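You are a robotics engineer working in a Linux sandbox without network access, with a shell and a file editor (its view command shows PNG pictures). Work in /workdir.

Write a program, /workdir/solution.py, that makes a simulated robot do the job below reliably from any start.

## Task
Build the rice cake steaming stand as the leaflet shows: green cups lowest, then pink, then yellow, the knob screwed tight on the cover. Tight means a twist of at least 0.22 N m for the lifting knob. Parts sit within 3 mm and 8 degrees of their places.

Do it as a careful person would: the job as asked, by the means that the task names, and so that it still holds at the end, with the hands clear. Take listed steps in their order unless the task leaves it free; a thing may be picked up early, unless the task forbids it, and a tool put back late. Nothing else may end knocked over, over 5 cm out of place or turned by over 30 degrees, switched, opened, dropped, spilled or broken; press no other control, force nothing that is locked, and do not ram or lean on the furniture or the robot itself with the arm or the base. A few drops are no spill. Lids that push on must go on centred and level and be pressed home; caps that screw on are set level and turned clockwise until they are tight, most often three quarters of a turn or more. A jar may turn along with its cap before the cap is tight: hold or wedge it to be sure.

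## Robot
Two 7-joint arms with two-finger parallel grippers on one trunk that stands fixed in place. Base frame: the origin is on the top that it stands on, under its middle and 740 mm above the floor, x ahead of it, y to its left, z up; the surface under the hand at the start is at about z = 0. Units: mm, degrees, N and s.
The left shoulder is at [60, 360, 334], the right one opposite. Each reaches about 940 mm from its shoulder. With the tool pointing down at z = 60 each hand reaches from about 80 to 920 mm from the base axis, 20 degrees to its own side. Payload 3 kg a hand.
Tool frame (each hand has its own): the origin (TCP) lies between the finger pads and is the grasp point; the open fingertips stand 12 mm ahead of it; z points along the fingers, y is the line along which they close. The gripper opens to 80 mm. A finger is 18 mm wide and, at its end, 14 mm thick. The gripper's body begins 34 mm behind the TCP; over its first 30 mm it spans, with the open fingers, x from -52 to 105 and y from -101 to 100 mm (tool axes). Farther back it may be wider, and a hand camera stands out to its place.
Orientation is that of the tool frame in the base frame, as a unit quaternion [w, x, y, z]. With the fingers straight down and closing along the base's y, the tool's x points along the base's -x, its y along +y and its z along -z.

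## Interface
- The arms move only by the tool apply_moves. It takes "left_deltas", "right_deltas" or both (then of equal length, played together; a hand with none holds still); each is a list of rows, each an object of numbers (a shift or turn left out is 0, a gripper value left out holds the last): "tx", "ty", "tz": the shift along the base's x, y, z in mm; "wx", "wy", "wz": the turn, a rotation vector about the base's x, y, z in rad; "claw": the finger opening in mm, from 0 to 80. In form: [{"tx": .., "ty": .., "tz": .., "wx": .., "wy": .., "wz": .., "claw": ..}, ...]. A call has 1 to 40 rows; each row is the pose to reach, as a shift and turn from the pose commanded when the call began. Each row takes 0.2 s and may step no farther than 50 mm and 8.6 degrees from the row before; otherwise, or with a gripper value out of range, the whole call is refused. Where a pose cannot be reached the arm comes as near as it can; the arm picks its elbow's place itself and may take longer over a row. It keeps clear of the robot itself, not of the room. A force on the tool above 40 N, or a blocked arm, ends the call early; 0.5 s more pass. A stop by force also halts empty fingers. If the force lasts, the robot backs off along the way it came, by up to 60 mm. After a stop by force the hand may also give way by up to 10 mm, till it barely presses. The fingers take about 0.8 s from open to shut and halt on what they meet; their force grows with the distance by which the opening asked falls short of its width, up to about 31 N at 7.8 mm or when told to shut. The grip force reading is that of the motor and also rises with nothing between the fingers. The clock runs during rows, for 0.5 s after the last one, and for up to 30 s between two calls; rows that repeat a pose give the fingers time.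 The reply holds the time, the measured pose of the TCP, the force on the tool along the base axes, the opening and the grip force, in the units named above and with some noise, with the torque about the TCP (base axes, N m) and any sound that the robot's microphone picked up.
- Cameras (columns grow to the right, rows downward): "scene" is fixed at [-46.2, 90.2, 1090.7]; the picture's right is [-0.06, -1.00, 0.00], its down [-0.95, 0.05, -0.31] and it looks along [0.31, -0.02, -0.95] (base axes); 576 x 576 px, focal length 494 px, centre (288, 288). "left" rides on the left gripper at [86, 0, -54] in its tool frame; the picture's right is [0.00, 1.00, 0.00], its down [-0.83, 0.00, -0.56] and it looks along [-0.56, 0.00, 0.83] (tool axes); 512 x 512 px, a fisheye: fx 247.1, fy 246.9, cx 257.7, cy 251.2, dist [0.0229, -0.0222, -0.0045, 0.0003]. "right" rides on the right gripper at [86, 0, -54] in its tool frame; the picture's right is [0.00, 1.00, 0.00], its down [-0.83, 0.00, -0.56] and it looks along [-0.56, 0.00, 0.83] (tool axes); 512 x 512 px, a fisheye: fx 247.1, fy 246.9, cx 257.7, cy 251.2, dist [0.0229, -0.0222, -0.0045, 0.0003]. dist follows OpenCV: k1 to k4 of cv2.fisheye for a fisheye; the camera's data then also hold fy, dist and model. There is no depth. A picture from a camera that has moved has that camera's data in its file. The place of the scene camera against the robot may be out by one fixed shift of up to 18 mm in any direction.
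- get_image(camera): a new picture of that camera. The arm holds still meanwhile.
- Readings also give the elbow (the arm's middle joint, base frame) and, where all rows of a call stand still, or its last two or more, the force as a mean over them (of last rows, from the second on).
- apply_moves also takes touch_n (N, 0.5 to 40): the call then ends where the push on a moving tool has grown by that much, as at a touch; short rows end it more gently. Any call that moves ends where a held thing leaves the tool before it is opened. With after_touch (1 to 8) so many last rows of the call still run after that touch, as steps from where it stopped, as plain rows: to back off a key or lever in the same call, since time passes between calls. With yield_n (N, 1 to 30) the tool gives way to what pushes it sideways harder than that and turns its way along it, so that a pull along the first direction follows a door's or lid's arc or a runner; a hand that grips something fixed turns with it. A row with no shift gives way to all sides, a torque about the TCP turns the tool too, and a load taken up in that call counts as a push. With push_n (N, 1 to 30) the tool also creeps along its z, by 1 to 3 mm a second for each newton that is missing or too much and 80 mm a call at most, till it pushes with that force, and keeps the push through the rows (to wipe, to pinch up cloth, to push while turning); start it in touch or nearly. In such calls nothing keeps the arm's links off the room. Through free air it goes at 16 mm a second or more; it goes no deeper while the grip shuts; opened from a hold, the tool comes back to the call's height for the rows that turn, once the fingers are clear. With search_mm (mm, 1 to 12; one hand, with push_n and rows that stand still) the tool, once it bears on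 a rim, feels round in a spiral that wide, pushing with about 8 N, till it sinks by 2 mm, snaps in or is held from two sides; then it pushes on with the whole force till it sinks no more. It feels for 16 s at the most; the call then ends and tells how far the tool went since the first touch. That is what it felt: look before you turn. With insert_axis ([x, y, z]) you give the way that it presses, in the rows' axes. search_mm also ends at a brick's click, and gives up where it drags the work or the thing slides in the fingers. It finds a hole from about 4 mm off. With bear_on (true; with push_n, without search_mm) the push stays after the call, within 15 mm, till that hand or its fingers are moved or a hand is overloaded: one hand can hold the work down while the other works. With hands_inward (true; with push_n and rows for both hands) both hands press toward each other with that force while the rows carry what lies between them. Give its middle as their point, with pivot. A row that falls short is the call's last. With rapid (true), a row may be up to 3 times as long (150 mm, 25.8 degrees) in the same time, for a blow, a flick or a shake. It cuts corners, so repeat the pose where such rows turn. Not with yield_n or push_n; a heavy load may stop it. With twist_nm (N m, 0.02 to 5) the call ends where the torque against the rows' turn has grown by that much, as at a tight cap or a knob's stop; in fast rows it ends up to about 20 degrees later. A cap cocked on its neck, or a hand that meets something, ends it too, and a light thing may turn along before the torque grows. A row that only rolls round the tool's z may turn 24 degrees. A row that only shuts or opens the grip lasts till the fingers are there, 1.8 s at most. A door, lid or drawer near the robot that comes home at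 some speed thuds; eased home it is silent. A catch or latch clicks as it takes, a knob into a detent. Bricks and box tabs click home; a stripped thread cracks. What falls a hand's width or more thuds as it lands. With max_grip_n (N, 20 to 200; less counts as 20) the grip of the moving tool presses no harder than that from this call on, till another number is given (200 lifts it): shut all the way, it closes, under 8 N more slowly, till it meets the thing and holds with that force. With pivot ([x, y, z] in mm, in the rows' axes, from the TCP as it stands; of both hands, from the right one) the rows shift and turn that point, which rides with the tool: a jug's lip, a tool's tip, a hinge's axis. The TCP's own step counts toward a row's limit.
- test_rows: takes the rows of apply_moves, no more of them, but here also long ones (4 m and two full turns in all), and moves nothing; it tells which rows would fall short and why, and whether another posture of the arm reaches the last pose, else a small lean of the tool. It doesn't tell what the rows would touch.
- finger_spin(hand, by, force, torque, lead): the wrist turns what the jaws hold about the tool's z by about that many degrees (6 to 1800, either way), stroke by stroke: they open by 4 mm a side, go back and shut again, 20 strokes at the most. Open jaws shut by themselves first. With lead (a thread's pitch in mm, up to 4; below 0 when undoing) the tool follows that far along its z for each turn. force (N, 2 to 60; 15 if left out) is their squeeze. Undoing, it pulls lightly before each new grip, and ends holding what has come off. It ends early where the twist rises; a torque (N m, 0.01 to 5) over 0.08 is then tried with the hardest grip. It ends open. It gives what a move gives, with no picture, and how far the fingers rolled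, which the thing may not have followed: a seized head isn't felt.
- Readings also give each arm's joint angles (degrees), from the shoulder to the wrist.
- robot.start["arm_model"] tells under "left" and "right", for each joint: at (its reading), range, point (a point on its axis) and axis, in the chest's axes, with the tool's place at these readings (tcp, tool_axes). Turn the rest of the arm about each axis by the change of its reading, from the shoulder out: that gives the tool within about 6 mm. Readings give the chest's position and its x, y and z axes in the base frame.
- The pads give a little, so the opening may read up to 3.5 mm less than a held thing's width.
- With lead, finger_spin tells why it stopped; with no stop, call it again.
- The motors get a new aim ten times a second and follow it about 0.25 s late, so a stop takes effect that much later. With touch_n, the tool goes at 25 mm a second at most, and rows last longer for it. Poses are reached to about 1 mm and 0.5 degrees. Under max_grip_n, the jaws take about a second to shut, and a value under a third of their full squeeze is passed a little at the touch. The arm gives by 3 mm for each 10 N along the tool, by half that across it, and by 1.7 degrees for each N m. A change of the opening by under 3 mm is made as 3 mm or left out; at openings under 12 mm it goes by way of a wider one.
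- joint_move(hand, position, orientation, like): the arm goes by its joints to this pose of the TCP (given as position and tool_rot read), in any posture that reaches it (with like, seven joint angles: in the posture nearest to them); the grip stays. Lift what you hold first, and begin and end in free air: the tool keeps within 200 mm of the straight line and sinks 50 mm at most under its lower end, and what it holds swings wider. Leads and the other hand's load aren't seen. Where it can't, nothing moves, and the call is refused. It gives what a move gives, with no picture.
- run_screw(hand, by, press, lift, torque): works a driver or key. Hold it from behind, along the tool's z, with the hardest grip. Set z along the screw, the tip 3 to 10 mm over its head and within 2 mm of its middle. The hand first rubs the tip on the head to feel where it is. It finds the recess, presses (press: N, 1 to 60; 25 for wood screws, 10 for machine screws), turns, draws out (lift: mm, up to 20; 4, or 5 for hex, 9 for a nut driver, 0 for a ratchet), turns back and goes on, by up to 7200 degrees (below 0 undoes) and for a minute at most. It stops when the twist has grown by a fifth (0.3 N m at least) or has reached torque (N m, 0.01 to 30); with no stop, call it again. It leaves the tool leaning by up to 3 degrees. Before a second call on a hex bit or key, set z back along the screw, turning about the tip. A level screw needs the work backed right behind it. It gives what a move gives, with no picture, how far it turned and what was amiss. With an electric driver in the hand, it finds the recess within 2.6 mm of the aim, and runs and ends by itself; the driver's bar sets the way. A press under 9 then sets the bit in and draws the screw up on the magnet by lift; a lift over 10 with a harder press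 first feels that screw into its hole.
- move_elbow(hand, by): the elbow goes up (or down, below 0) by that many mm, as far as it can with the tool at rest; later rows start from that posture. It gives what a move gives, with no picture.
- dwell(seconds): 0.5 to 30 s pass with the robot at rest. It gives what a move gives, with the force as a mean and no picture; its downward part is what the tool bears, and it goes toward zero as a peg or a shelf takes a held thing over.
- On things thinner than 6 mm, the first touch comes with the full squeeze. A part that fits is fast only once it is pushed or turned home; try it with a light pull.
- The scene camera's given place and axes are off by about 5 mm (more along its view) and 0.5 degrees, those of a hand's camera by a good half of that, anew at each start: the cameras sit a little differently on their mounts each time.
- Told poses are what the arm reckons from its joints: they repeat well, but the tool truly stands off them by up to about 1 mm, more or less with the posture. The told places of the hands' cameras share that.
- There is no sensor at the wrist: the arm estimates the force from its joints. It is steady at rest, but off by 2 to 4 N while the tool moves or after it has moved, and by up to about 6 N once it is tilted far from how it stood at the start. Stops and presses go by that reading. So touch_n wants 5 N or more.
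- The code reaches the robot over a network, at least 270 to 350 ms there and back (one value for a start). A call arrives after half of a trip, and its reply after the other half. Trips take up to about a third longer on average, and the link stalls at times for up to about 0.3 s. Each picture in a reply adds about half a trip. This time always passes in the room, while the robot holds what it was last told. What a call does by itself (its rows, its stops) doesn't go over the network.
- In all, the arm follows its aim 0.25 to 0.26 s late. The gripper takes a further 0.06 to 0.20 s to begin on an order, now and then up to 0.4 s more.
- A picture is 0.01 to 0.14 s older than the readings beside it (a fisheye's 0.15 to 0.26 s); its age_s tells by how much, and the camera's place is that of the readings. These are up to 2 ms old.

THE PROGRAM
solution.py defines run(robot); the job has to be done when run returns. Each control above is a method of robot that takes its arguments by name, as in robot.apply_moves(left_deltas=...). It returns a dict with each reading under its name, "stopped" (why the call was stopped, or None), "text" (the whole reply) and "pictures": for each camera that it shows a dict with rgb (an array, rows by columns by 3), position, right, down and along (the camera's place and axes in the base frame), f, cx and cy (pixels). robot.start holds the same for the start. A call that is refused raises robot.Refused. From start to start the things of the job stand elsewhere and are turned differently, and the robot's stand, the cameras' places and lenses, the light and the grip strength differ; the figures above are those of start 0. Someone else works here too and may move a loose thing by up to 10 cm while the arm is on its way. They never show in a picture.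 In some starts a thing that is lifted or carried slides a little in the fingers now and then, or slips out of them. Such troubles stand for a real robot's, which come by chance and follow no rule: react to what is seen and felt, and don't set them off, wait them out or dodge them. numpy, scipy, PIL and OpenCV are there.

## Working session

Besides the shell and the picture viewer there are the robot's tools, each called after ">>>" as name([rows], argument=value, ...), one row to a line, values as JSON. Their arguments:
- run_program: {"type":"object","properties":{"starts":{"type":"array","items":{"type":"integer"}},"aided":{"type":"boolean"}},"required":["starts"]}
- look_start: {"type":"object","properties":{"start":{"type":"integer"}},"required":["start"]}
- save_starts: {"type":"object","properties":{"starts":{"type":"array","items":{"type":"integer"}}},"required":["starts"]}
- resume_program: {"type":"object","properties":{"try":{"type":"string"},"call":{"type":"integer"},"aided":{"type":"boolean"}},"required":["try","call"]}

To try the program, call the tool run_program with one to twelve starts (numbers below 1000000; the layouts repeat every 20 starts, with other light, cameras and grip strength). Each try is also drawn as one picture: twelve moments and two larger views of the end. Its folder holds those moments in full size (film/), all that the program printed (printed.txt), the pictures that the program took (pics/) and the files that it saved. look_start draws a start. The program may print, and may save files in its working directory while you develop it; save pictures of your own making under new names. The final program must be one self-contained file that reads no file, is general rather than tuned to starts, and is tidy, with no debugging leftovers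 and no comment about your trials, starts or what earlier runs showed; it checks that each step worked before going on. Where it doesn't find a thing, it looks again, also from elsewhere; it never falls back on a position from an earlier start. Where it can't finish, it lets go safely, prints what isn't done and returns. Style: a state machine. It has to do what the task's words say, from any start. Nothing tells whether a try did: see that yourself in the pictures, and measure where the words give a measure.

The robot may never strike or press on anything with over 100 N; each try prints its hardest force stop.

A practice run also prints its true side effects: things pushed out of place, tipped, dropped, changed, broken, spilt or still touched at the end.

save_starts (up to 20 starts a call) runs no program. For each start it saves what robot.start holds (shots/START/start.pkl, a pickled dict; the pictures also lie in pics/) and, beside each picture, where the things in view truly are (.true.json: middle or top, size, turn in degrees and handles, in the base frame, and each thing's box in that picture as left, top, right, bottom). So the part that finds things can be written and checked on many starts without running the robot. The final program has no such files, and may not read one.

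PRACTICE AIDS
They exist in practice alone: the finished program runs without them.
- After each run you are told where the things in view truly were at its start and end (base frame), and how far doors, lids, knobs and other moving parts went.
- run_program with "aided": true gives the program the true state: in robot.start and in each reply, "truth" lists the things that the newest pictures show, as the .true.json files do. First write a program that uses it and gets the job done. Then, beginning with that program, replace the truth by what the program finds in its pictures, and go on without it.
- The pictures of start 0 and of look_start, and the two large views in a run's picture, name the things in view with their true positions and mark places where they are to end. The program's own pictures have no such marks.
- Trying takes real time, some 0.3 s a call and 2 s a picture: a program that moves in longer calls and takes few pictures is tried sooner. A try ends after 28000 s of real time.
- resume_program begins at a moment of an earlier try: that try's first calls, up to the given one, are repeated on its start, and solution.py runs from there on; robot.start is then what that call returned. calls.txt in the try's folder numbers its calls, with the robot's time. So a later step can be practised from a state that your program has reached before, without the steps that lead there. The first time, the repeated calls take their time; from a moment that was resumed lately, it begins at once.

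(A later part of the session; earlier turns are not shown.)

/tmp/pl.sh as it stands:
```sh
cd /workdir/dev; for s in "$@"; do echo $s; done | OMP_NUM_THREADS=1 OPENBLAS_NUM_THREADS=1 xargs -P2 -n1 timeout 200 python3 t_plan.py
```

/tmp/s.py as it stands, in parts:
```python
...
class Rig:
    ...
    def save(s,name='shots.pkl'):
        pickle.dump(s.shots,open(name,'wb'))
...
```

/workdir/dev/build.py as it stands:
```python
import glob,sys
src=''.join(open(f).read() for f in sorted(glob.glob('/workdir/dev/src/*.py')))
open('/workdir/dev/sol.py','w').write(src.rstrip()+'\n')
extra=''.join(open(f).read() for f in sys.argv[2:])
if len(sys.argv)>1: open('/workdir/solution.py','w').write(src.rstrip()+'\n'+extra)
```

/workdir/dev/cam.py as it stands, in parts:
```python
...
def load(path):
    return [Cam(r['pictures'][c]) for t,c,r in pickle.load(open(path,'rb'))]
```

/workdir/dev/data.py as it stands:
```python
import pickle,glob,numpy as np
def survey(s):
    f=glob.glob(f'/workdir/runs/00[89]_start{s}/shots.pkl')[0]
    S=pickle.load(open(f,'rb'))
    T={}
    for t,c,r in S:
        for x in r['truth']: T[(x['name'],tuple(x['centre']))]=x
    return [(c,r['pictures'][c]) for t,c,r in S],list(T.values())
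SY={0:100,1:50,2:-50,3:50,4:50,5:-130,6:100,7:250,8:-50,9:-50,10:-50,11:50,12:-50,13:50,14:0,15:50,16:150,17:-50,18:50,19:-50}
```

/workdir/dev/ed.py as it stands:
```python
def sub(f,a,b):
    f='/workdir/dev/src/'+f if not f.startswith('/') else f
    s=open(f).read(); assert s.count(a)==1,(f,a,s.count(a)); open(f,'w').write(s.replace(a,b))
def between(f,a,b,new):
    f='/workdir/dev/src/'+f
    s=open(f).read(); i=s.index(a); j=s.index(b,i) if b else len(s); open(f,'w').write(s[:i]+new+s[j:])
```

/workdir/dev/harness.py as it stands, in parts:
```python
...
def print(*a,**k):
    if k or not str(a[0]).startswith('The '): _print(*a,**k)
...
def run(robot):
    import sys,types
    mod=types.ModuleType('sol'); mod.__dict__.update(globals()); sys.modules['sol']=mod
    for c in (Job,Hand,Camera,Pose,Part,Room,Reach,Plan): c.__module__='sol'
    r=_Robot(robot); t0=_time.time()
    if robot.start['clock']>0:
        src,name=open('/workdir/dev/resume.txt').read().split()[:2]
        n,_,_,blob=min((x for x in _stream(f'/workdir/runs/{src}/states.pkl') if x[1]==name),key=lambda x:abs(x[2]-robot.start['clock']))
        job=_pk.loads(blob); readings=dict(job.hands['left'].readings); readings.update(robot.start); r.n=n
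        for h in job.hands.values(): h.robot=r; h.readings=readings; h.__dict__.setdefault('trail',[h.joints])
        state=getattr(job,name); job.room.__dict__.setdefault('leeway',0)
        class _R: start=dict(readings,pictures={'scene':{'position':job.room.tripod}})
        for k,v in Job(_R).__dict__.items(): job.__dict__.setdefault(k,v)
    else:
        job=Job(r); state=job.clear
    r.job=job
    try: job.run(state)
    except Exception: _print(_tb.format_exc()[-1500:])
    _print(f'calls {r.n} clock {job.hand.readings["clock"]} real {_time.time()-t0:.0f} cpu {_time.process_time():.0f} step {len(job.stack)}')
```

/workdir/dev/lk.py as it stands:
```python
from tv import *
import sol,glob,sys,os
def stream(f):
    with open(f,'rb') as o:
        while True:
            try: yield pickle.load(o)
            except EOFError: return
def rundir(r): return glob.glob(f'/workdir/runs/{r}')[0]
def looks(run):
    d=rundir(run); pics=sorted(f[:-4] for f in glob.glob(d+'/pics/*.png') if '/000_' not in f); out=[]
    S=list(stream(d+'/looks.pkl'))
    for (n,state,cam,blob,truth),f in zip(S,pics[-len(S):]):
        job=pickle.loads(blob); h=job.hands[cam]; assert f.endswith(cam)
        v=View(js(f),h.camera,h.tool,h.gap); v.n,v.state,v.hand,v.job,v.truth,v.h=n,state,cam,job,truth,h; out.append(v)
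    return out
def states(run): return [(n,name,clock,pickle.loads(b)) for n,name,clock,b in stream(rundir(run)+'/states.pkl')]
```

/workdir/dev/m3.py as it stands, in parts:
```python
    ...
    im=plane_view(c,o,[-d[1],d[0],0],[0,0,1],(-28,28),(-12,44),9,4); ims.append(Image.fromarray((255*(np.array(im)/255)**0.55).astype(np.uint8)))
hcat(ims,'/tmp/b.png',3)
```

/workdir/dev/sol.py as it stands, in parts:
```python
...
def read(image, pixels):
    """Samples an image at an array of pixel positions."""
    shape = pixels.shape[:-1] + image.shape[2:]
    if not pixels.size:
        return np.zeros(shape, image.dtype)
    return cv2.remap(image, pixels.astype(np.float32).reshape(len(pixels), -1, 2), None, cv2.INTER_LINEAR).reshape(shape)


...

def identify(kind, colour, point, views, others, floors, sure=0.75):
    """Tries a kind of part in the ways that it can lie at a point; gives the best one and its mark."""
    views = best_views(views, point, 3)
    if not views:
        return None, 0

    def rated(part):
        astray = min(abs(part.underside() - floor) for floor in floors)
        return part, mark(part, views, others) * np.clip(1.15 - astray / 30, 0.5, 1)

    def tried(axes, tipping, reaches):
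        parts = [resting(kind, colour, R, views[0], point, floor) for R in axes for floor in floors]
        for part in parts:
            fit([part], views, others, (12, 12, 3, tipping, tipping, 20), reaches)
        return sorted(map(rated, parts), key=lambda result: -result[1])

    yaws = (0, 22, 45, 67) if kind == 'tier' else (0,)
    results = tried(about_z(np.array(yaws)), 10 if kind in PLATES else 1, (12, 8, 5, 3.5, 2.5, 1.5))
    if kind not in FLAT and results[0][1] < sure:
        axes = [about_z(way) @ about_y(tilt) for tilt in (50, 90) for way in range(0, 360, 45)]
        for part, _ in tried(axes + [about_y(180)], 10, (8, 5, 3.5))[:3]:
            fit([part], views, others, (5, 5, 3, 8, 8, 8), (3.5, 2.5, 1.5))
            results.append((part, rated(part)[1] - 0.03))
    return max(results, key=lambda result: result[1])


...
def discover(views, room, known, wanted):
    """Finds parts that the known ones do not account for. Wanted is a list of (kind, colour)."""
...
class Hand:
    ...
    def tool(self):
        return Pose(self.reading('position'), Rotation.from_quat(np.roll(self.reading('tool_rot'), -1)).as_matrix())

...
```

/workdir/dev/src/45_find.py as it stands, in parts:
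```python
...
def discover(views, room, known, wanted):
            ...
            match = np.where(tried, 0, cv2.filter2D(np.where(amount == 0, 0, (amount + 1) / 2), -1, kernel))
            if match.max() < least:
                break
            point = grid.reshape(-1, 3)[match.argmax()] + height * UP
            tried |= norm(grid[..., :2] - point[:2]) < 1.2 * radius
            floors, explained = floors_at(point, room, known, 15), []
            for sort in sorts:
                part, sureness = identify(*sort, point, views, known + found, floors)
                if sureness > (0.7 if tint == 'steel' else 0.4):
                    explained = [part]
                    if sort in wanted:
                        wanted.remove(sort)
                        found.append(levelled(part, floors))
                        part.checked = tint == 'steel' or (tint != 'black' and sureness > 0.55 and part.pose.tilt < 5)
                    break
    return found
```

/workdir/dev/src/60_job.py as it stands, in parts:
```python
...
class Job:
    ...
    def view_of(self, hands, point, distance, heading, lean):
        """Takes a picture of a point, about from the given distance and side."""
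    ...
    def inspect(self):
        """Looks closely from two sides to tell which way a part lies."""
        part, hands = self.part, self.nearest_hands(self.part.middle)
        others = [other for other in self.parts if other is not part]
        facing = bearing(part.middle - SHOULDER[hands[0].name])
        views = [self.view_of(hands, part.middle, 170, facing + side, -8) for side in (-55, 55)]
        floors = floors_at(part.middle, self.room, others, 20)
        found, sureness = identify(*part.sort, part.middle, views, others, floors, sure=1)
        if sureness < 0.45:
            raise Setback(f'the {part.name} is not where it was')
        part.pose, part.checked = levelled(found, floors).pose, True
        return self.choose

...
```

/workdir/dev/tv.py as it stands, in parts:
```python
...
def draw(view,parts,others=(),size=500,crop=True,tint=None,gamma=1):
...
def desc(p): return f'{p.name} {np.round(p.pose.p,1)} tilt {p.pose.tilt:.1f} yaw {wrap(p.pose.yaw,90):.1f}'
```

View /tmp/a.png

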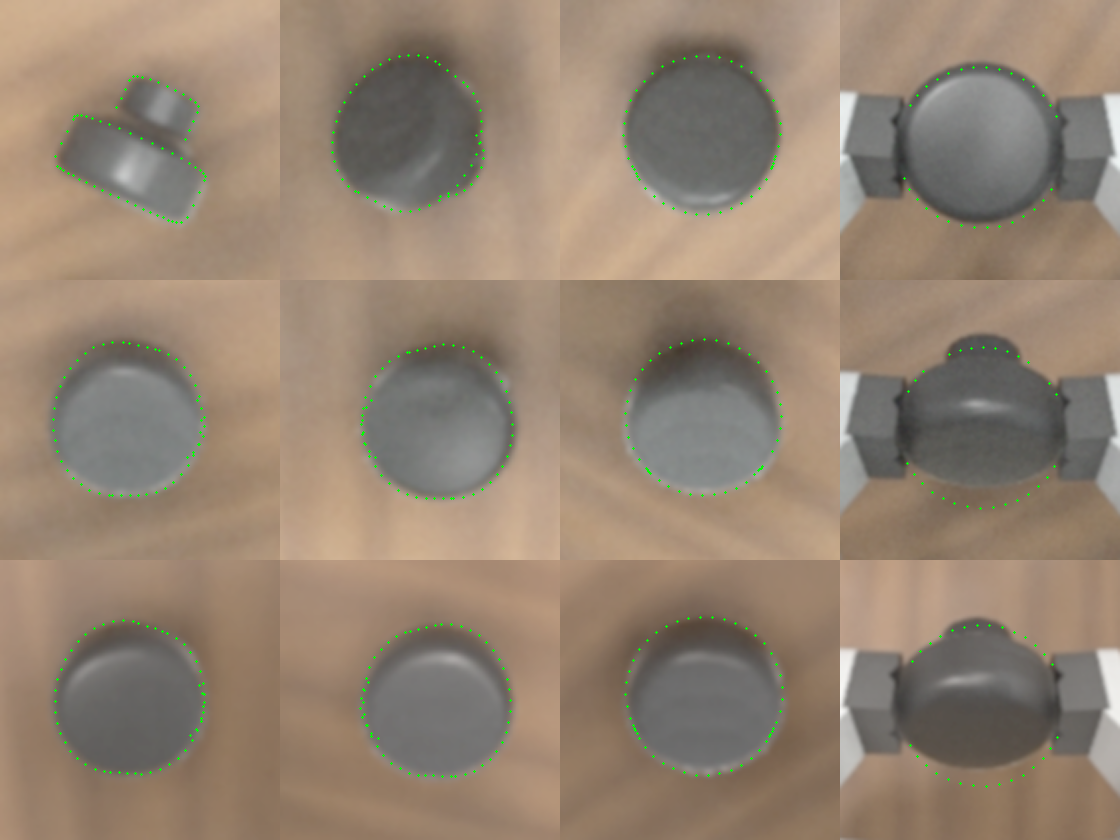

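```bash
cd /workdir/dev; W=170 ./lg 031_start27 | awk '/^--- grasp @41[0-9]/{p=1} /^--- inspect @430/{p=0} p' | grep -v "joint\|look" | sed -E "s/stopped in row ([0-9]+) \(\w+ hand\): the force on the tool changed.*/STOP\1/; s/'//g; s/\[[-0-9]+,[-0-9]+,[-0-9]+,[-0-9]+,[-0-9]+,[-0-9]+,[-0-9]+\]//"; cat > /tmp/t.py <<'E'
import sys; sys.path.insert(0,'/workdir/dev')
from lk import *
from tv import *
import sol
_id=sol.identify
def idf(*a,**k):
    r=_id(*a,**k); print('   identify',a[0],np.round(a[2]),desc(r[0]) if r[0] else None,round(r[1],2)); return r
sol.identify=idf
for run,lo,hi in (('031_start26',440,452),('031_start27',487,499)):
    V=[v for v in looks(run) if lo<v.n<=hi]; job=V[-1].job
    print(run,[v.n for v in V])
    print([desc(p) for p in sol.discover(V,job.room,job.stack,[('knob','')])])
V=[v for v in looks('031_start27') if v.state=='carry' and 415<v.n<428]
v=V[0]; h=v.job.hands[v.hand]; print(desc(h.load))
draw(v,[replace(h.load,pose=v.tool@h.load.pose)],gamma=.55).save('/tmp/a.png')
E
python3 /tmp/t.py 2>&1 | tail -20 | cut -c1-200
```

```text
031_start26 [442, 444, 447, 449, 451]
   identify knob [ 407. -117.   24.] knob [ 419.2 -107.1   31.8] tilt 94.5 yaw 34.5 0.38
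   identify knob [722. -48.  24.] knob [730.8 -50.3   1. ] tilt 0.0 yaw 0.1 0.02
   identify knob [686. -18.  24.] knob [698.4 -19.1   1.8] tilt 0.0 yaw -0.0 0.03
[]
031_start27 [489, 491, 495, 497, 499]
   identify knob [ 413. -114.   24.] knob [ 396.8 -114.4   27.8] tilt 94.5 yaw 3.7 0.39
   identify knob [635. 168.  24.] knob [631.8 174.6  17.4] tilt 89.2 yaw 5.1 0.03
[]
Traceback (most recent call last):
  File "/tmp/t.py", line 14, in <module>
    v=V[0]; h=v.job.hands[v.hand]; print(desc(h.load))
      ~^^^
IndexError: list index out of range
```

View /tmp/a.png

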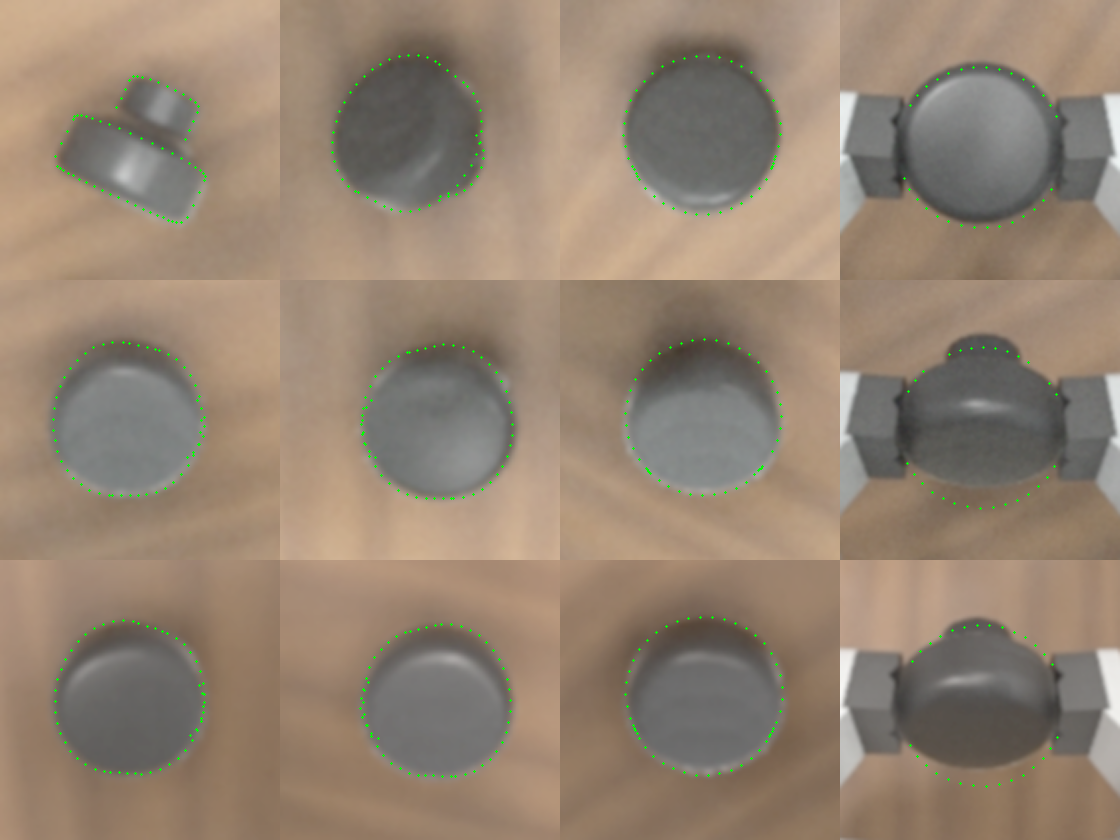

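```bash
cd /workdir/dev; W=250 ./lg 031_start27 | awk '/^--- inspect @410/{p=1} /^--- inspect @430/{p=0} p' | grep -v "joint\|look" | sed -E "s/stopped in row ([0-9]+) \(\w+ hand\): the force on the tool changed.*/STOP\1/; s/'//g; s/\[[-0-9]+,[-0-9]+,[-0-9]+,[-0-9]+,[-0-9]+,[-0-9]+,[-0-9]+\]//" | cut -c1-160; cat > /tmp/t.py <<'E'
import sys; sys.path.insert(0,'/workdir/dev')
from lk import *
from tv import *
V=[v for v in looks('031_start27') if 410<v.n<431]
print([(v.n,v.state) for v in V])
ims=[]
for v in V[:4]:
    h=v.job.hands[v.hand]
    part=replace(h.load,pose=v.tool@h.load.pose) if h.load else v.job.part
    ims.append(np.array(draw(v,[part],size=280,gamma=.55)))
cv2.imwrite('/tmp/b.png',np.hstack(ims)[...,::-1])
E
python3 /tmp/t.py 2>&1 | tail -5 | cut -c1-200
```

```text
--- inspect @410 step 17
    knob [549.9,258.6,0.0] t0.0 y-0.1
--- choose @418 step 17
    cpu 2.0
--- approach @418 step 17
419 793s apply l {claw: 48.0} -> [550.9,262.1,100.6]  g 47.6 F [1.7,0.2,-1.8] T -0.06
    mark[approach] 0.86 knob [549.3,258.5,-0.0] t0.0 y-0.2
    knob [549.3,258.5,-0.0] t0.0 y-0.2
--- grasp @422 step 17
423 802s apply l {tx: -0.48,ty: 0.29,tz: -73.45} -> [549.6,259.2,28.7]  g 47.6 F [0.6,-0.6,-0.6] T 0.08
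424 804s apply l {claw: 0.0} -> [549.6,259.3,28.8]  g 31.8 F [0.5,-0.6,-0.7] T 0.08
425 806s apply l {tx: 0.34,ty: -0.71,tz: 74.05} -> [549.8,258.3,103.3]  g 31.8 F [0.7,0.8,-1.5] T -0.07
--- carry @425 step 17
    load knob [-1.1,-0.0,28.8] t177.9 y19.8 rod base [305.7,250.0,14.0] t0.0 y-0.0 top cover [306.1,250.3,168.0] t0.0 y0.1
--- put_aside @425 step 17
428 812s apply l {tz: -59.68} -> [410.2,64.8,42.8]  g 31.8 F [0.8,-0.6,-0.7] T 0.23
429 813s apply l {claw: 48.0} -> [410.2,64.8,42.8]  g 47.9 F [1.0,-0.6,-0.1] T 0.24
430 814s apply l {tx: -0.23,ty: 0.22,tz: 60.02} -> [410.1,65.6,103.2]  g 47.9 F [0.9,-0.3,-0.5] T -0.08
--- choose @430 step 17
[(414, 'inspect'), (418, 'inspect'), (422, 'approach'), (427, 'put_aside')]
```

View /tmp/b.png

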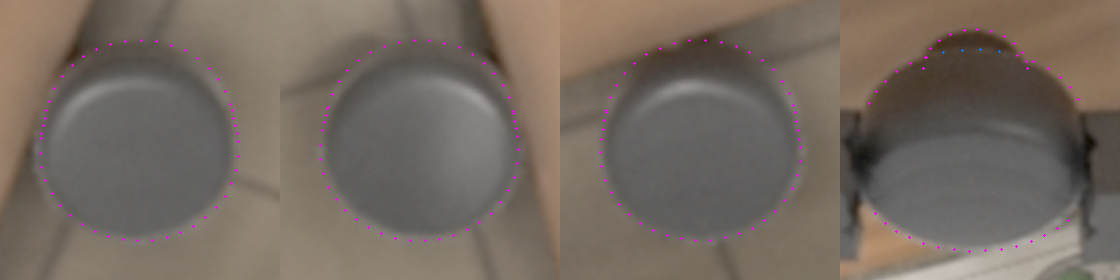

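```bash
cd /workdir/dev; cat > /tmp/e.py <<'E'
from ed import *
sub('60_job.py','''        """Looks closely from two sides to tell which way a part lies."""
''','''        """Looks closely from two sides to tell which way a part lies; at the knob from lower
        down, where its head does not hide its foot."""
''')
sub('60_job.py',"        views = [self.view_of(hands, part.middle, 170, facing + side, -8) for side in (-55, 55)]",
"        lean = 16 if part.kind == 'knob' else -8\n        views = [self.view_of(hands, part.middle, 170, facing + side, lean) for side in (-55, 55)]")
sub('45_find.py',"if sureness > (0.7 if tint == 'steel' else 0.4):","if sureness > {'steel': 0.7, 'black': 0.28}.get(tint, 0.4):")
E
PYTHONPATH=. python3 /tmp/e.py; python3 build.py x harness.py; for f in ../runs/031*/log.txt ../runs/027*/log.txt; do sed -E 's/np.float64\(([^)]*)\)/\1/g' $f | grep -A2 -m1 "^--- release .* step 1$" | tail -2 | python3 -c "
import sys,re
L=sys.stdin.read().split('\n'); m=re.search(r'-> \[([^\]]*)\]',L[0]); print(m[1].split(',')[2], 'THUD' if any('thud' in l for l in L) else '-', end=' | ')"; done; echo; grep -h -i -o ".\{30\}thud.\{30\}" ../runs/031*/log.txt | head -2
```

```text
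 166.0 - |  165.2 - |  165.7 - |  165.9 THUD |  165.8 THUD |  165.0 THUD |  165.0 - |  165.3 - |  165.1 THUD |  165.2 - |  165.7 - |  165.3 THUD |  165.3 - |  165.0 - |  165.9 THUD |  166.0 - |  165.0 - |  165.3 THUD |  165.9 - |  165.0 - | 
```

```bash
cd /workdir/dev; grep -h -i "thud" ../runs/031*/log.txt | sed -E 's/np.float64\(([^)]*)\)/\1/g; s/->.* T -?[0-9.]+//' | cut -c1-140 | head -14; grep -n "PALM\|HOLD_HEIGHT" src/*.py | cut -c1-170
```

```text
62 111s apply r {'claw': 44.0}  heard: thud
63 118s apply r {'claw': 44.0}  heard: thud
75 150s apply l {'claw': 44.0}  heard: thud
62 111s apply r {'claw': 44.0}  head pan, tilt: [-4.7, 61.3] heard: thud
src/55_grasps.py:3:HOLD_HEIGHT = {'cup': 27.5, 'tier': 36.0, 'cover': 18.0, 'knob': 21.0}     # of the TCP on a part
src/55_grasps.py:12:PALM = 32.0                     # how far behind the TCP the rod's tip may come
src/55_grasps.py:21:    return Pose((HOLD_HEIGHT[kind] + rise) * UP, tool_axes(heading, lean))
src/55_grasps.py:53:    height = HOLD_HEIGHT[part.kind] if part.kind in PLATES else np.mean(SOLIDS[part.kind][1][1:])
src/55_grasps.py:114:                path = [camera_over_rod, above, tool + max(0, tip - PALM - tool.p[2]) * UP]
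```

```bash
cd /workdir/dev; sed -i "s/'tier': 36.0, 'cover': 18.0/'tier': 40.0, 'cover': 18.0/" src/55_grasps.py; python3 build.py x harness.py; bash /tmp/pl.sh 4 7 2>&1 | cut -c1-260 | tail
```

```text
4 18 49s calls 349 trav 8529 slack 5 twist 154 r65 r173 l212 r205 r708[shift green cup [205.3 -58.   10.4] tilt 55.0 yaw 0.0] r126 l70 r203 r102 r162 l154 l498 r162 r64 r97 r611 r63 r94
7 18 64s calls 360 trav 9255 slack 2 twist 152 l362 r334 r204 l245 r211 l585 r327 r170 l208 r135 l613[shift tier [295.3 418.2  14. ] tilt 0.0 yaw -0.1] r82 r254 r105 l142 r79 l230[shift cover [456.5 417.9  14. ] tilt 0.0 yaw 0.6] r75 r191
```

>>> run_program(starts=[30,31,32,33,34,35,36,37,38,39], aided=false)

```text
start 30: the program ran to its end; ended at 1028 s after 531 calls; force stops 0; side effects: none; picture: runs/033_start30/film.png
truly, at the start (base frame, mm): steaming tier middle [239.0, 300.0, 36.0], turned -103.0 degrees; green cake cup middle [370.0, -263.0, 29.0], turned -90.0 degrees; green cake cup middle [192.0, -248.0, 15.0], turned -174.0 degrees; green cake cup middle [375.0, -409.0, 29.0], turned 33.0 degrees; green cake cup middle [247.0, -448.0, 29.0], turned 148.0 degrees; steaming tier middle [457.0, 287.0, 36.0], turned -90.0 degrees; pink cake cup middle [474.0, -183.0, 29.0], turned 119.0 degrees; pink cake cup middle [282.0, -358.0, 29.0], turned 106.0 degrees; pink cake cup middle [375.0, -488.0, 16.0], turned 130.0 degrees; pink cake cup middle [473.0, -270.0, 29.0], turned -145.0 degrees; steaming tier middle [295.0, 118.0, 36.0], turned -90.0 degrees; yellow cake cup middle [298.0, -218.0, 29.0], turned -97.0 degrees; yellow cake cup middle [449.0, -360.0, 29.0], turned -163.0 degrees; yellow cake cup middle [394.0, -164.0, 29.0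], turned 58.0 degrees; yellow cake cup middle [352.0, -337.0, 29.0], turned -109.0 degrees; drip cover middle [523.0, 62.0, 25.0], turned -139.0 degrees
truly, at the end (base frame, mm): steaming tier middle [305.0, -54.0, 146.0], turned -96.0 degrees; green cake cup middle [275.0, -16.0, 42.0], turned -26.0 degrees; green cake cup middle [267.0, -84.0, 42.0], turned 104.0 degrees; steaming tier middle [305.0, -54.0, 102.0], turned 174.0 degrees; pink cake cup middle [275.0, -17.0, 86.0], turned 174.0 degrees; steaming tier middle [305.0, -54.0, 58.0], turned -96.0 degrees; yellow cake cup middle [267.0, -84.0, 130.0], turned -32.0 degrees; yellow cake cup middle [275.0, -17.0, 130.0], turned -66.0 degrees; drip cover middle [305.0, -54.0, 179.0], turned 173.0 degrees; lifting knob middle [305.0, -54.0, 203.0], turned -79.0 degrees
Setback: the part does not sit in its place.
calls 531 clock 1028.2 real 2065 cpu 71 step 18

start 31: the program ran to its end; ended at 34 s after 26 calls; force stops 0; side effects: none; picture: runs/033_start31/film.png
truly, at the start (base frame, mm): steaming tier middle [265.0, 440.0, 36.0], turned -2.0 degrees; green cake cup middle [496.0, -311.0, 29.0], turned -101.0 degrees; green cake cup middle [223.0, -115.0, 29.0], turned 22.0 degrees; green cake cup middle [371.0, -411.0, 15.0], turned 156.0 degrees; green cake cup middle [300.0, -281.0, 29.0], turned -160.0 degrees; steaming tier middle [447.0, 428.0, 36.0], turned 12.0 degrees; pink cake cup middle [463.0, -47.0, 29.0], turned 86.0 degrees; pink cake cup middle [199.0, -291.0, 19.0], turned -110.0 degrees; pink cake cup middle [474.0, -232.0, 29.0], turned 43.0 degrees; pink cake cup middle [482.0, -143.0, 29.0], turned -93.0 degrees; steaming tier middle [295.0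, 218.0, 36.0], turned -90.0 degrees; yellow cake cup middle [199.0, -366.0, 16.0], turned -173.0 degrees; yellow cake cup middle [422.0, -324.0, 29.0], turned -166.0 degrees; yellow cake cup middle [363.0, -62.0, 29.0], turned -156.0 degrees; yellow cake cup middle [370.0, -241.0, 29.0], turned -90.0 degrees; drip cover middle [513.0, 150.0, 25.0], turned -169.0 degrees
truly, at the end (base frame, mm): steaming tier middle [265.0, 440.0, 36.0], turned -2.0 degrees; green cake cup middle [496.0, -311.0, 29.0], turned -101.0 degrees; green cake cup middle [223.0, -115.0, 29.0], turned 22.0 degrees; green cake cup middle [371.0, -411.0, 15.0], turned 156.0 degrees; green cake cup middle [300.0, -281.0, 29.0], turned -160.0 degrees; steaming tier middle [447.0, 428.0, 36.0], turned 12.0 degrees; pink cake cup middle [463.0, -47.0, 29.0], turned 86.0 degrees; pink cake cup middle [199.0, -291.0, 19.0], turned -110.0 degrees; pink cake cup middle [474.0, -232.0, 29.0], turned 43.0 degrees; pink cake cup middle [482.0, -143.0, 29.0], turned -93.0 degrees; steaming tier middle [295.0, 218.0, 36.0], turned -90.0 degrees; yellow cake cup middle [199.0, -366.0, 16.0], turned -173.0 degrees; yellow cake cup middle [422.0, -324.0, 29.0], turned -166.0 degrees; yellow cake cup middle [363.0, -62.0, 29.0], turned -156.0 degrees; yellow cake cup middle [370.0, -241.0, 29.0], turned -90.0 degrees; drip cover middle [513.0, 150.0, 25.0], turned -169.0 degrees
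Setback: the left arm has no place to wait.
Setback: the left arm has no place to wait.
Setback: the left arm has no place to wait.
Setback: the left arm has no place to wait.
Setback: the left arm has no place to wait.
Setback: the left arm has no place to wait.
Setback: the left arm has no place to wait.
Setback: the left arm has no place to wait.
Setback: the left arm has no place to wait.
Setback: the left arm has no place to wait.
Not done: base, tier, green cup, green cup, green cup, green cup, tier, pink cup, pink cup, pink cup, pink cup, tier, yellow cup, yellow cup, yellow cup, yellow cup, cover, knob, tightening the knob
calls 26 clock 33.8 real 39 cpu 1 step 0

start 32: the program ran to its end; ended at 1279 s after 647 calls; force stops 0; side effects: none; picture: runs/033_start32/film.png
truly, at the start (base frame, mm): steaming tier middle [242.0, 322.0, 36.0], turned 81.0 degrees; green cake cup middle [375.0, -371.0, 29.0], turned -47.0 degrees; green cake cup middle [186.0, -163.0, 15.0], turned 1.0 degrees; green cake cup middle [455.0, -290.0, 29.0], turned -142.0 degrees; green cake cup middle [193.0, -253.0, 15.0], turned -48.0 degrees; steaming tier middle [545.0, 310.0, 35.0], turned -129.0 degrees; pink cake cup middle [508.0, -154.0, 29.0], turned -14.0 degrees; pink cake cup middle [259.0, -169.0, 29.0], turned 87.0 degrees; pink cake cup middle [359.0, -456.0, 29.0], turned 127.0 degrees; pink cake cup middle [439.0, -196.0, 29.0], turned 121.0 degrees; steaming tier middle [224.0, 110.0, 36.0], turned 94.0 degrees; yellow cake cup middle [242.0, -382.0, 29.0], turned -53.0 degrees; yellow cake cup middle [485.0, -441.0, 29.0], turned 155.0 degrees; yellow cake cup middle [425.0, -115.0, 29.0], turned 128.0 degrees; yellow cake cup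 middle [460.0, -366.0, 29.0], turned 158.0 degrees; drip cover middle [457.0, 118.0, 25.0], turned -90.0 degrees
truly, at the end (base frame, mm): steaming tier middle [305.0, -52.0, 146.0], turned 85.0 degrees; green cake cup middle [274.0, -15.0, 42.0], turned 90.0 degrees; steaming tier middle [304.0, -52.0, 102.0], turned 175.0 degrees; pink cake cup middle [274.0, -15.0, 86.0], turned -155.0 degrees; pink cake cup middle [267.0, -84.0, 86.0], turned 64.0 degrees; steaming tier middle [305.0, -52.0, 58.0], turned 84.0 degrees; yellow cake cup middle [274.0, -15.0, 130.0], turned 135.0 degrees; drip cover middle [304.0, -52.0, 179.0], turned -94.0 degrees; lifting knob middle [304.0, -53.0, 203.0], turned -47.0 degrees
Setback: something slipped out of the left hand.
Setback: something slipped out of the left hand.
Setback: the tier did not go over the rod.
Setback: something slipped out of the right hand.
calls 647 clock 1278.8 real 2344 cpu 113 step 18

start 33: the program ran to its end; ended at 1180 s after 610 calls; force stops 0; side effects: none; picture: runs/033_start33/film.png
truly, at the start (base frame, mm): steaming tier middle [295.0, 387.0, 36.0], turned -90.0 degrees; green cake cup middle [340.0, -86.0, 29.0], turned 23.0 degrees; green cake cup middle [198.0, 2.0, 16.0], turned 47.0 degrees; green cake cup middle [438.0, -328.0, 29.0], turned 88.0 degrees; green cake cup middle [199.0, -131.0, 19.0], turned 148.0 degrees; steaming tier middle [497.0, 401.0, 36.0], turned -7.0 degrees; pink cake cup middle [413.0, -85.0, 29.0], turned -46.0 degrees; pink cake cup middle [261.0, -299.0, 29.0], turned -153.0 degrees; pink cake cup middle [418.0, -416.0, 15.0], turned -84.0 degrees; pink cake cup middle [497.0, -13.0, 29.0], turned 13.0 degrees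; steaming tier middle [295.0, 218.0, 36.0], turned -90.0 degrees; yellow cake cup middle [288.0, -183.0, 29.0], turned -136.0 degrees; yellow cake cup middle [357.0, -399.0, 15.0], turned -173.0 degrees; yellow cake cup middle [471.0, -159.0, 29.0], turned 46.0 degrees; yellow cake cup middle [370.0, -241.0, 29.0], turned -90.0 degrees; drip cover middle [552.0, 218.0, 23.0], turned -176.0 degrees
truly, at the end (base frame, mm): steaming tier middle [305.0, 50.0, 146.0], turned -91.0 degrees; green cake cup middle [341.0, 84.0, 42.0], turned 107.0 degrees; steaming tier middle [305.0, 50.0, 102.0], turned -97.0 degrees; steaming tier middle [306.0, 50.0, 58.0], turned -92.0 degrees; drip cover middle [306.0, 50.0, 179.0], turned 179.0 degrees; lifting knob middle [305.0, 50.0, 203.0], turned 65.0 degrees; snake plant middle [610.0, -690.0, 250.0], turned -60.0 degrees
Setback: something slipped out of the right hand.
Setback: the part does not sit in its place.
Setback: the pink cup is not where it was.
Setback: the pink cup is not where it was.
calls 610 clock 1179.4 real 2126 cpu 108 step 18

start 34: the program ran to its end; ended at 1602 s after 788 calls; force stops 0; side effects: none; picture: runs/033_start34/film.png
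truly, at the start (base frame, mm): steaming tier middle [285.0, 380.0, 36.0], turned 96.0 degrees; green cake cup middle [350.0, -228.0, 29.0], turned -96.0 degrees; green cake cup middle [193.0, -144.0, 19.0], turned 42.0 degrees; green cake cup middle [448.0, -297.0, 29.0], turned -81.0 degrees; green cake cup middle [304.0, -438.0, 16.0], turned 98.0 degrees; steaming tier middle [541.0, 351.0, 35.0], turned -87.0 degrees; pink cake cup middle [447.0, -194.0, 29.0], turned 33.0 degrees; pink cake cup middle [199.0, -334.0, 19.0], turned -163.0 degrees; pink cake cup middle [481.0, -437.0, 16.0], turned -146.0 degrees; pink cake cup middle [457.0, -68.0, 29.0], turned -78.0 degrees; steaming tier middle [295.0, 168.0, 36.0], turned -90.0 degrees; yellow cake cup middle [247.0, -245.0, 29.0], turned -128.0 degrees; yellow cake cup middle [377.0, -303.0, 29.0], turned 16.0 degrees; yellow cake cup middle [371.0, -442.0, 19.0], turned 132.0 degrees; yellow cake cup middle [340.0, -111.0, 29.0], turned -57.0 degrees; drip cover middle [520.0, 148.0, 25.0], turned 14.0 degrees
truly, at the end (base frame, mm): steaming tier middle [305.0, 2.0, 146.0], turned 90.0 degrees; green cake cup middle [339.0, -32.0, 42.0], turned 120.0 degrees; green cake cup middle [271.0, -32.0, 42.0], turned 52.0 degrees; steaming tier middle [305.0, 2.0, 102.0], turned -90.0 degrees; pink cake cup middle [272.0, -32.0, 86.0], turned 135.0 degrees; pink cake cup middle [339.0, -31.0, 86.0], turned 160.0 degrees; steaming tier middle [305.0, 2.0, 58.0], turned -180.0 degrees; yellow cake cup middle [271.0, -32.0, 130.0], turned -51.0 degrees; yellow cake cup middle [339.0, -31.0, 130.0], turned 27.0 degrees; drip cover middle [305.0, 2.0, 179.0], turned 0.0 degrees; lifting knob middle [305.0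, 1.0, 203.0], turned -65.0 degrees; snake plant middle [610.0, -740.0, 250.0], turned -60.0 degrees
Setback: the knob did not catch the thread.
Setback: the knob did not catch the thread.
calls 788 clock 1601.9 real 2720 cpu 115 step 18

start 35: the program ran to its end; ended at 1056 s after 568 calls; force stops 0; side effects: none; picture: runs/033_start35/film.png
truly, at the start (base frame, mm): steaming tier middle [237.0, 443.0, 36.0], turned -141.0 degrees; green cake cup middle [401.0, -140.0, 29.0], turned 102.0 degrees; green cake cup middle [288.0, -253.0, 29.0], turned 92.0 degrees; green cake cup middle [366.0, -392.0, 15.0], turned -39.0 degrees; green cake cup middle [191.0, -359.0, 19.0], turned 77.0 degrees; steaming tier middle [478.0, 391.0, 36.0], turned 5.0 degrees; pink cake cup middle [433.0, -60.0, 29.0], turned -87.0 degrees; pink cake cup middle [274.0, -339.0, 29.0], turned -113.0 degrees; pink cake cup middle [461.0, -397.0, 15.0], turned -11.0 degrees; pink cake cup middle [473.0, -124.0, 29.0], turned 19.0 degrees; steaming tier middle [216.0, 215.0, 36.0], turned 86.0 degrees; yellow cake cup middle [237.0, -99.0, 29.0], turned 64.0 degrees; yellow cake cup middle [443.0, -273.0, 29.0], turned 175.0 degrees; yellow cake cup middle [366.0, -69.0, 29.0], turned 73.0 degrees; yellow cake cup middle [349.0, -277.0, 29.0], turned 8.0 degrees; drip cover middle [556.0, 152.0, 22.0], turned 158.0 degrees
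truly, at the end (base frame, mm): steaming tier middle [306.0, 50.0, 146.0], turned 89.0 degrees; green cake cup middle [274.0, 87.0, 42.0], turned -144.0 degrees; green cake cup middle [342.0, 83.0, 42.0], turned 10.0 degrees; green cake cup middle [271.0, 17.0, 42.0], turned -103.0 degrees; green cake cup middle [339.0, 17.0, 42.0], turned -101.0 degrees; steaming tier middle [306.0, 51.0, 102.0], turned -1.0 degrees; pink cake cup middle [341.0, 83.0, 86.0], turned -14.0 degrees; pink cake cup middle [274.0, 86.0, 86.0], turned 50.0 degrees; pink cake cup middle [340.0, 16.0, 86.0], turned 43.0 degrees; pink cake cup middle [272.0, 17.0, 86.0], turned -168.0 degrees; steaming tier middle [306.0, 51.0, 58.0], turned 88.0 degrees; yellow cake cup middle [341.0, 82.0, 130.0], turned -152.0 degrees; yellow cake cup middle [340.0, 16.0, 130.0], turned -175.0 degrees; yellow cake cup middle [273.0, 17.0, 130.0], turned -173.0 degrees; drip cover middle [306.0, 50.0, 179.0], turned 179.0 degrees; lifting knob middle [306.0, 51.0, 203.0], turned 89.0 degrees
Setback: the left hand fell short.
calls 567 clock 1055.7 real 2032 cpu 72 step 18

start 36: the program ran to its end; ended at 1066 s after 573 calls; force stops 0; side effects: none; picture: runs/033_start36/film.png
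truly, at the start (base frame, mm): steaming tier middle [224.0, 537.0, 36.0], turned -179.0 degrees; green cake cup middle [425.0, -241.0, 29.0], turned -81.0 degrees; green cake cup middle [261.0, -21.0, 29.0], turned 103.0 degrees; green cake cup middle [395.0, 38.0, 29.0], turned 2.0 degrees; green cake cup middle [236.0, -287.0, 19.0], turned 66.0 degrees; steaming tier middle [493.0, 503.0, 36.0], turned -64.0 degrees; pink cake cup middle [484.0, 2.0, 29.0], turned 169.0 degrees; pink cake cup middle [252.0, -176.0, 29.0], turned -66.0 degrees; pink cake cup middle [342.0, -243.0, 29.0], turned 5.0 degrees; pink cake cup middle [403.0, -306.0, 15.0], turned 15.0 degrees; steaming tier middle [295.0, 318.0, 36.0], turned -90.0 degrees; yellow cake cup middle [193.0, 63.0, 19.0], turned 135.0 degrees; yellow cake cup middle [493.0, -220.0, 29.0], turned -150.0 degrees; yellow cake cup middle [460.0, -65.0, 29.0], turned 67.0 degrees; yellow cake cup middle [370.0, -141.0, 29.0], turned -90.0 degrees; drip cover middle [513.0, 298.0, 25.0], turned 86.0 degrees
truly, at the end (base frame, mm): steaming tier middle [305.0, 151.0, 146.0], turned 4.0 degrees; green cake cup middle [341.0, 183.0, 42.0], turned -100.0 degrees; green cake cup middle [270.0, 117.0, 42.0], turned -26.0 degrees; green cake cup middle [273.0, 186.0, 42.0], turned -163.0 degrees; green cake cup middle [339.0, 115.0, 42.0], turned -121.0 degrees; steaming tier middle [306.0, 150.0, 58.0], turned -92.0 degrees; pink cake cup middle [272.0, 185.0, 86.0], turned 37.0 degrees; pink cake cup middle [340.0, 183.0, 86.0], turned -112.0 degrees; pink cake cup middle [271.0, 116.0, 86.0], turned -161.0 degrees; pink cake cup middle [340.0, 116.0, 86.0], turned -102.0 degrees; steaming tier middle [306.0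, 151.0, 102.0], turned -90.0 degrees; yellow cake cup middle [341.0, 119.0, 130.0], turned 110.0 degrees; yellow cake cup middle [337.0, 186.0, 130.0], turned 99.0 degrees; yellow cake cup middle [275.0, 115.0, 130.0], turned 73.0 degrees; drip cover middle [305.0, 150.0, 179.0], turned 91.0 degrees; lifting knob middle [305.0, 151.0, 203.0], turned -113.0 degrees
Setback: the pink cup is not where it was.
Setback: the part does not sit in its place.
calls 572 clock 1065.6 real 2017 cpu 86 step 18

start 37: the program ran to its end; ended at 1046 s after 542 calls; force stops 0; side effects: none; picture: runs/033_start37/film.png
truly, at the start (base frame, mm): steaming tier middle [210.0, 289.0, 35.0], turned 94.0 degrees; green cake cup middle [423.0, -116.0, 29.0], turned 116.0 degrees; green cake cup middle [282.0, -332.0, 29.0], turned 154.0 degrees; green cake cup middle [458.0, -364.0, 29.0], turned 52.0 degrees; green cake cup middle [315.0, -488.0, 20.0], turned 107.0 degrees; steaming tier middle [516.0, 358.0, 36.0], turned 121.0 degrees; pink cake cup middle [501.0, -127.0, 29.0], turned -147.0 degrees; pink cake cup middle [186.0, -216.0, 15.0], turned 52.0 degrees; pink cake cup middle [404.0, -460.0, 29.0], turned -28.0 degrees; pink cake cup middle [455.0, -263.0, 29.0], turned -90.0 degrees; steaming tier middle [295.0, 118.0, 36.0], turned -90.0 degrees; yellow cake cup middle [197.0, -374.0, 20.0], turned -94.0 degrees; yellow cake cup middle [482.0, -461.0, 29.0], turned 28.0 degrees; yellow cake cup middle [370.0, -185.0, 29.0], turned -90.0 degrees; yellow cake cup middle [367.0, -289.0, 29.0], turned 139.0 degrees; drip cover middle [518.0, 93.0, 25.0], turned -169.0 degrees
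truly, at the end (base frame, mm): steaming tier middle [304.0, -50.0, 146.0], turned -1.0 degrees; green cake cup middle [336.0, -87.0, 42.0], turned 4.0 degrees; green cake cup middle [341.0, -18.0, 42.0], turned 74.0 degrees; steaming tier middle [304.0, -50.0, 102.0], turned 89.0 degrees; pink cake cup middle [338.0, -84.0, 86.0], turned 146.0 degrees; pink cake cup middle [269.0, -83.0, 86.0], turned -55.0 degrees; pink cake cup middle [339.0, -16.0, 86.0], turned 66.0 degrees; steaming tier middle [304.0, -50.0, 58.0], turned -95.0 degrees; yellow cake cup middle [339.0, -16.0, 130.0], turned -129.0 degrees; yellow cake cup middle [270.0, -15.0, 130.0], turned 48.0 degrees; yellow cake cup middle [338.0, -84.0, 130.0], turned -56.0 degrees; yellow cake cup middle [270.0, -85.0, 130.0], turned -26.0 degrees; drip cover middle [304.0, -50.0, 179.0], turned -180.0 degrees; lifting knob middle [304.0, -50.0, 203.0], turned -103.0 degrees; glazed planter middle [620.0, 700.0, 85.0], turned -90.0 degrees
Setback: something slipped out of the right hand.
Setback: something slipped out of the right hand.
Setback: something slipped out of the left hand.
calls 542 clock 1045.5 real 1950 cpu 78 step 18

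start 38: the program ran to its end; ended at 1155 s after 560 calls; force stops 0; side effects: none; picture: runs/033_start38/film.png
truly, at the start (base frame, mm): steaming tier middle [251.0, 456.0, 36.0], turned -28.0 degrees; green cake cup middle [444.0, -145.0, 29.0], turned 83.0 degrees; green cake cup middle [270.0, -105.0, 29.0], turned 135.0 degrees; green cake cup middle [369.0, -388.0, 16.0], turned 67.0 degrees; green cake cup middle [192.0, -71.0, 15.0], turned -177.0 degrees; steaming tier middle [496.0, 392.0, 36.0], turned -99.0 degrees; pink cake cup middle [442.0, -14.0, 29.0], turned 166.0 degrees; pink cake cup middle [198.0, -316.0, 16.0], turned 133.0 degrees; pink cake cup middle [370.0, -319.0, 29.0], turned -90.0 degrees; pink cake cup middle [366.0, -83.0, 29.0], turned 33.0 degrees; steaming tier middle [309.0, 266.0, 36.0], turned 179.0 degrees; yellow cake cup middle [188.0, 89.0, 15.0], turned -135.0 degrees; yellow cake cup middle [456.0, -385.0, 19.0], turned -112.0 degrees; yellow cake cup middle [468.0, -236.0, 29.0], turned 161.0 degrees; yellow cake cup middle [376.0, -164.0, 29.0], turned 153.0 degrees; drip cover middle [491.0, 181.0, 25.0], turned -108.0 degrees
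truly, at the end (base frame, mm): steaming tier middle [305.0, 49.0, 146.0], turned 88.0 degrees; green cake cup middle [270.0, 16.0, 42.0], turned -24.0 degrees; green cake cup middle [341.0, 83.0, 42.0], turned -145.0 degrees; steaming tier middle [305.0, 50.0, 102.0], turned 179.0 degrees; pink cake cup middle [340.0, 82.0, 86.0], turned -57.0 degrees; pink cake cup middle [271.0, 16.0, 86.0], turned 60.0 degrees; steaming tier middle [305.0, 50.0, 58.0], turned 178.0 degrees; yellow cake cup middle [270.0, 16.0, 130.0], turned 38.0 degrees; yellow cake cup middle [341.0, 82.0, 130.0], turned 153.0 degrees; drip cover middle [305.0, 50.0, 179.0], turned -92.0 degrees; lifting knob middle [305.0, 50.0, 203.0], turned 154.0 degrees; snake plant middle [610.0, -690.0, 250.0], turned -60.0 degrees
Setback: something slipped out of the right hand.
Setback: something slipped out of the right hand.
Setback: the left arm finds no clear way.
Setback: the left arm finds no clear way.
Setback: the left arm finds no clear way.
Setback: the left arm finds no clear way.
calls 558 clock 1155.2 real 2140 cpu 157 step 18

start 39: the program ran to its end; ended at 35 s after 26 calls; force stops 0; side effects: none; picture: runs/033_start39/film.png
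truly, at the start (base frame, mm): steaming tier middle [255.0, 378.0, 35.0], turned -122.0 degrees; green cake cup middle [433.0, -127.0, 29.0], turned -173.0 degrees; green cake cup middle [231.0, -178.0, 29.0], turned -15.0 degrees; green cake cup middle [497.0, -356.0, 29.0], turned 75.0 degrees; green cake cup middle [285.0, -419.0, 29.0], turned -90.0 degrees; steaming tier middle [507.0, 328.0, 36.0], turned -152.0 degrees; pink cake cup middle [400.0, -191.0, 29.0], turned 173.0 degrees; pink cake cup middle [200.0, -467.0, 16.0], turned 179.0 degrees; pink cake cup middle [425.0, -493.0, 15.0], turned 146.0 degrees; pink cake cup middle [361.0, -270.0, 29.0], turned 129.0 degrees; steaming tier middle [205.0, 158.0, 35.0], turned -108.0 degrees; yellow cake cup middle [248.0, -351.0, 29.0], turned -131.0 degrees; yellow cake cup middle [455.0, -419.0, 29.0], turned -90.0 degrees; yellow cake cup middle [357.0, -413.0, 29.0], turned 58.0 degrees; yellow cake cup middle [432.0, -324.0, 29.0], turned 17.0 degrees; drip cover middle [514.0, 101.0, 25.0], turned 89.0 degrees
truly, at the end (base frame, mm): steaming tier middle [255.0, 378.0, 35.0], turned -122.0 degrees; green cake cup middle [433.0, -127.0, 29.0], turned -173.0 degrees; green cake cup middle [231.0, -178.0, 29.0], turned -15.0 degrees; green cake cup middle [497.0, -356.0, 29.0], turned 75.0 degrees; green cake cup middle [285.0, -419.0, 29.0], turned -90.0 degrees; steaming tier middle [507.0, 328.0, 36.0], turned -152.0 degrees; pink cake cup middle [400.0, -191.0, 29.0], turned 173.0 degrees; pink cake cup middle [200.0, -467.0, 16.0], turned 179.0 degrees; pink cake cup middle [425.0, -493.0, 15.0], turned 146.0 degrees; pink cake cup middle [361.0, -270.0, 29.0], turned 129.0 degrees; steaming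 tier middle [205.0, 158.0, 35.0], turned -108.0 degrees; yellow cake cup middle [248.0, -351.0, 29.0], turned -131.0 degrees; yellow cake cup middle [455.0, -419.0, 29.0], turned -90.0 degrees; yellow cake cup middle [357.0, -413.0, 29.0], turned 58.0 degrees; yellow cake cup middle [432.0, -324.0, 29.0], turned 17.0 degrees; drip cover middle [514.0, 101.0, 25.0], turned 89.0 degrees
Setback: the left arm has no place to wait.
Setback: the left arm has no place to wait.
Setback: the left arm has no place to wait.
Setback: the left arm has no place to wait.
Setback: the left arm has no place to wait.
Setback: the left arm has no place to wait.
Setback: the left arm has no place to wait.
Setback: the left arm has no place to wait.
Setback: the left arm has no place to wait.
Setback: the left arm has no place to wait.
Not done: base, tier, green cup, green cup, green cup, green cup, tier, pink cup, pink cup, pink cup, pink cup, tier, yellow cup, yellow cup, yellow cup, yellow cup, cover, knob, tightening the knob
calls 26 clock 34.4 real 34 cpu 1 step 0
```

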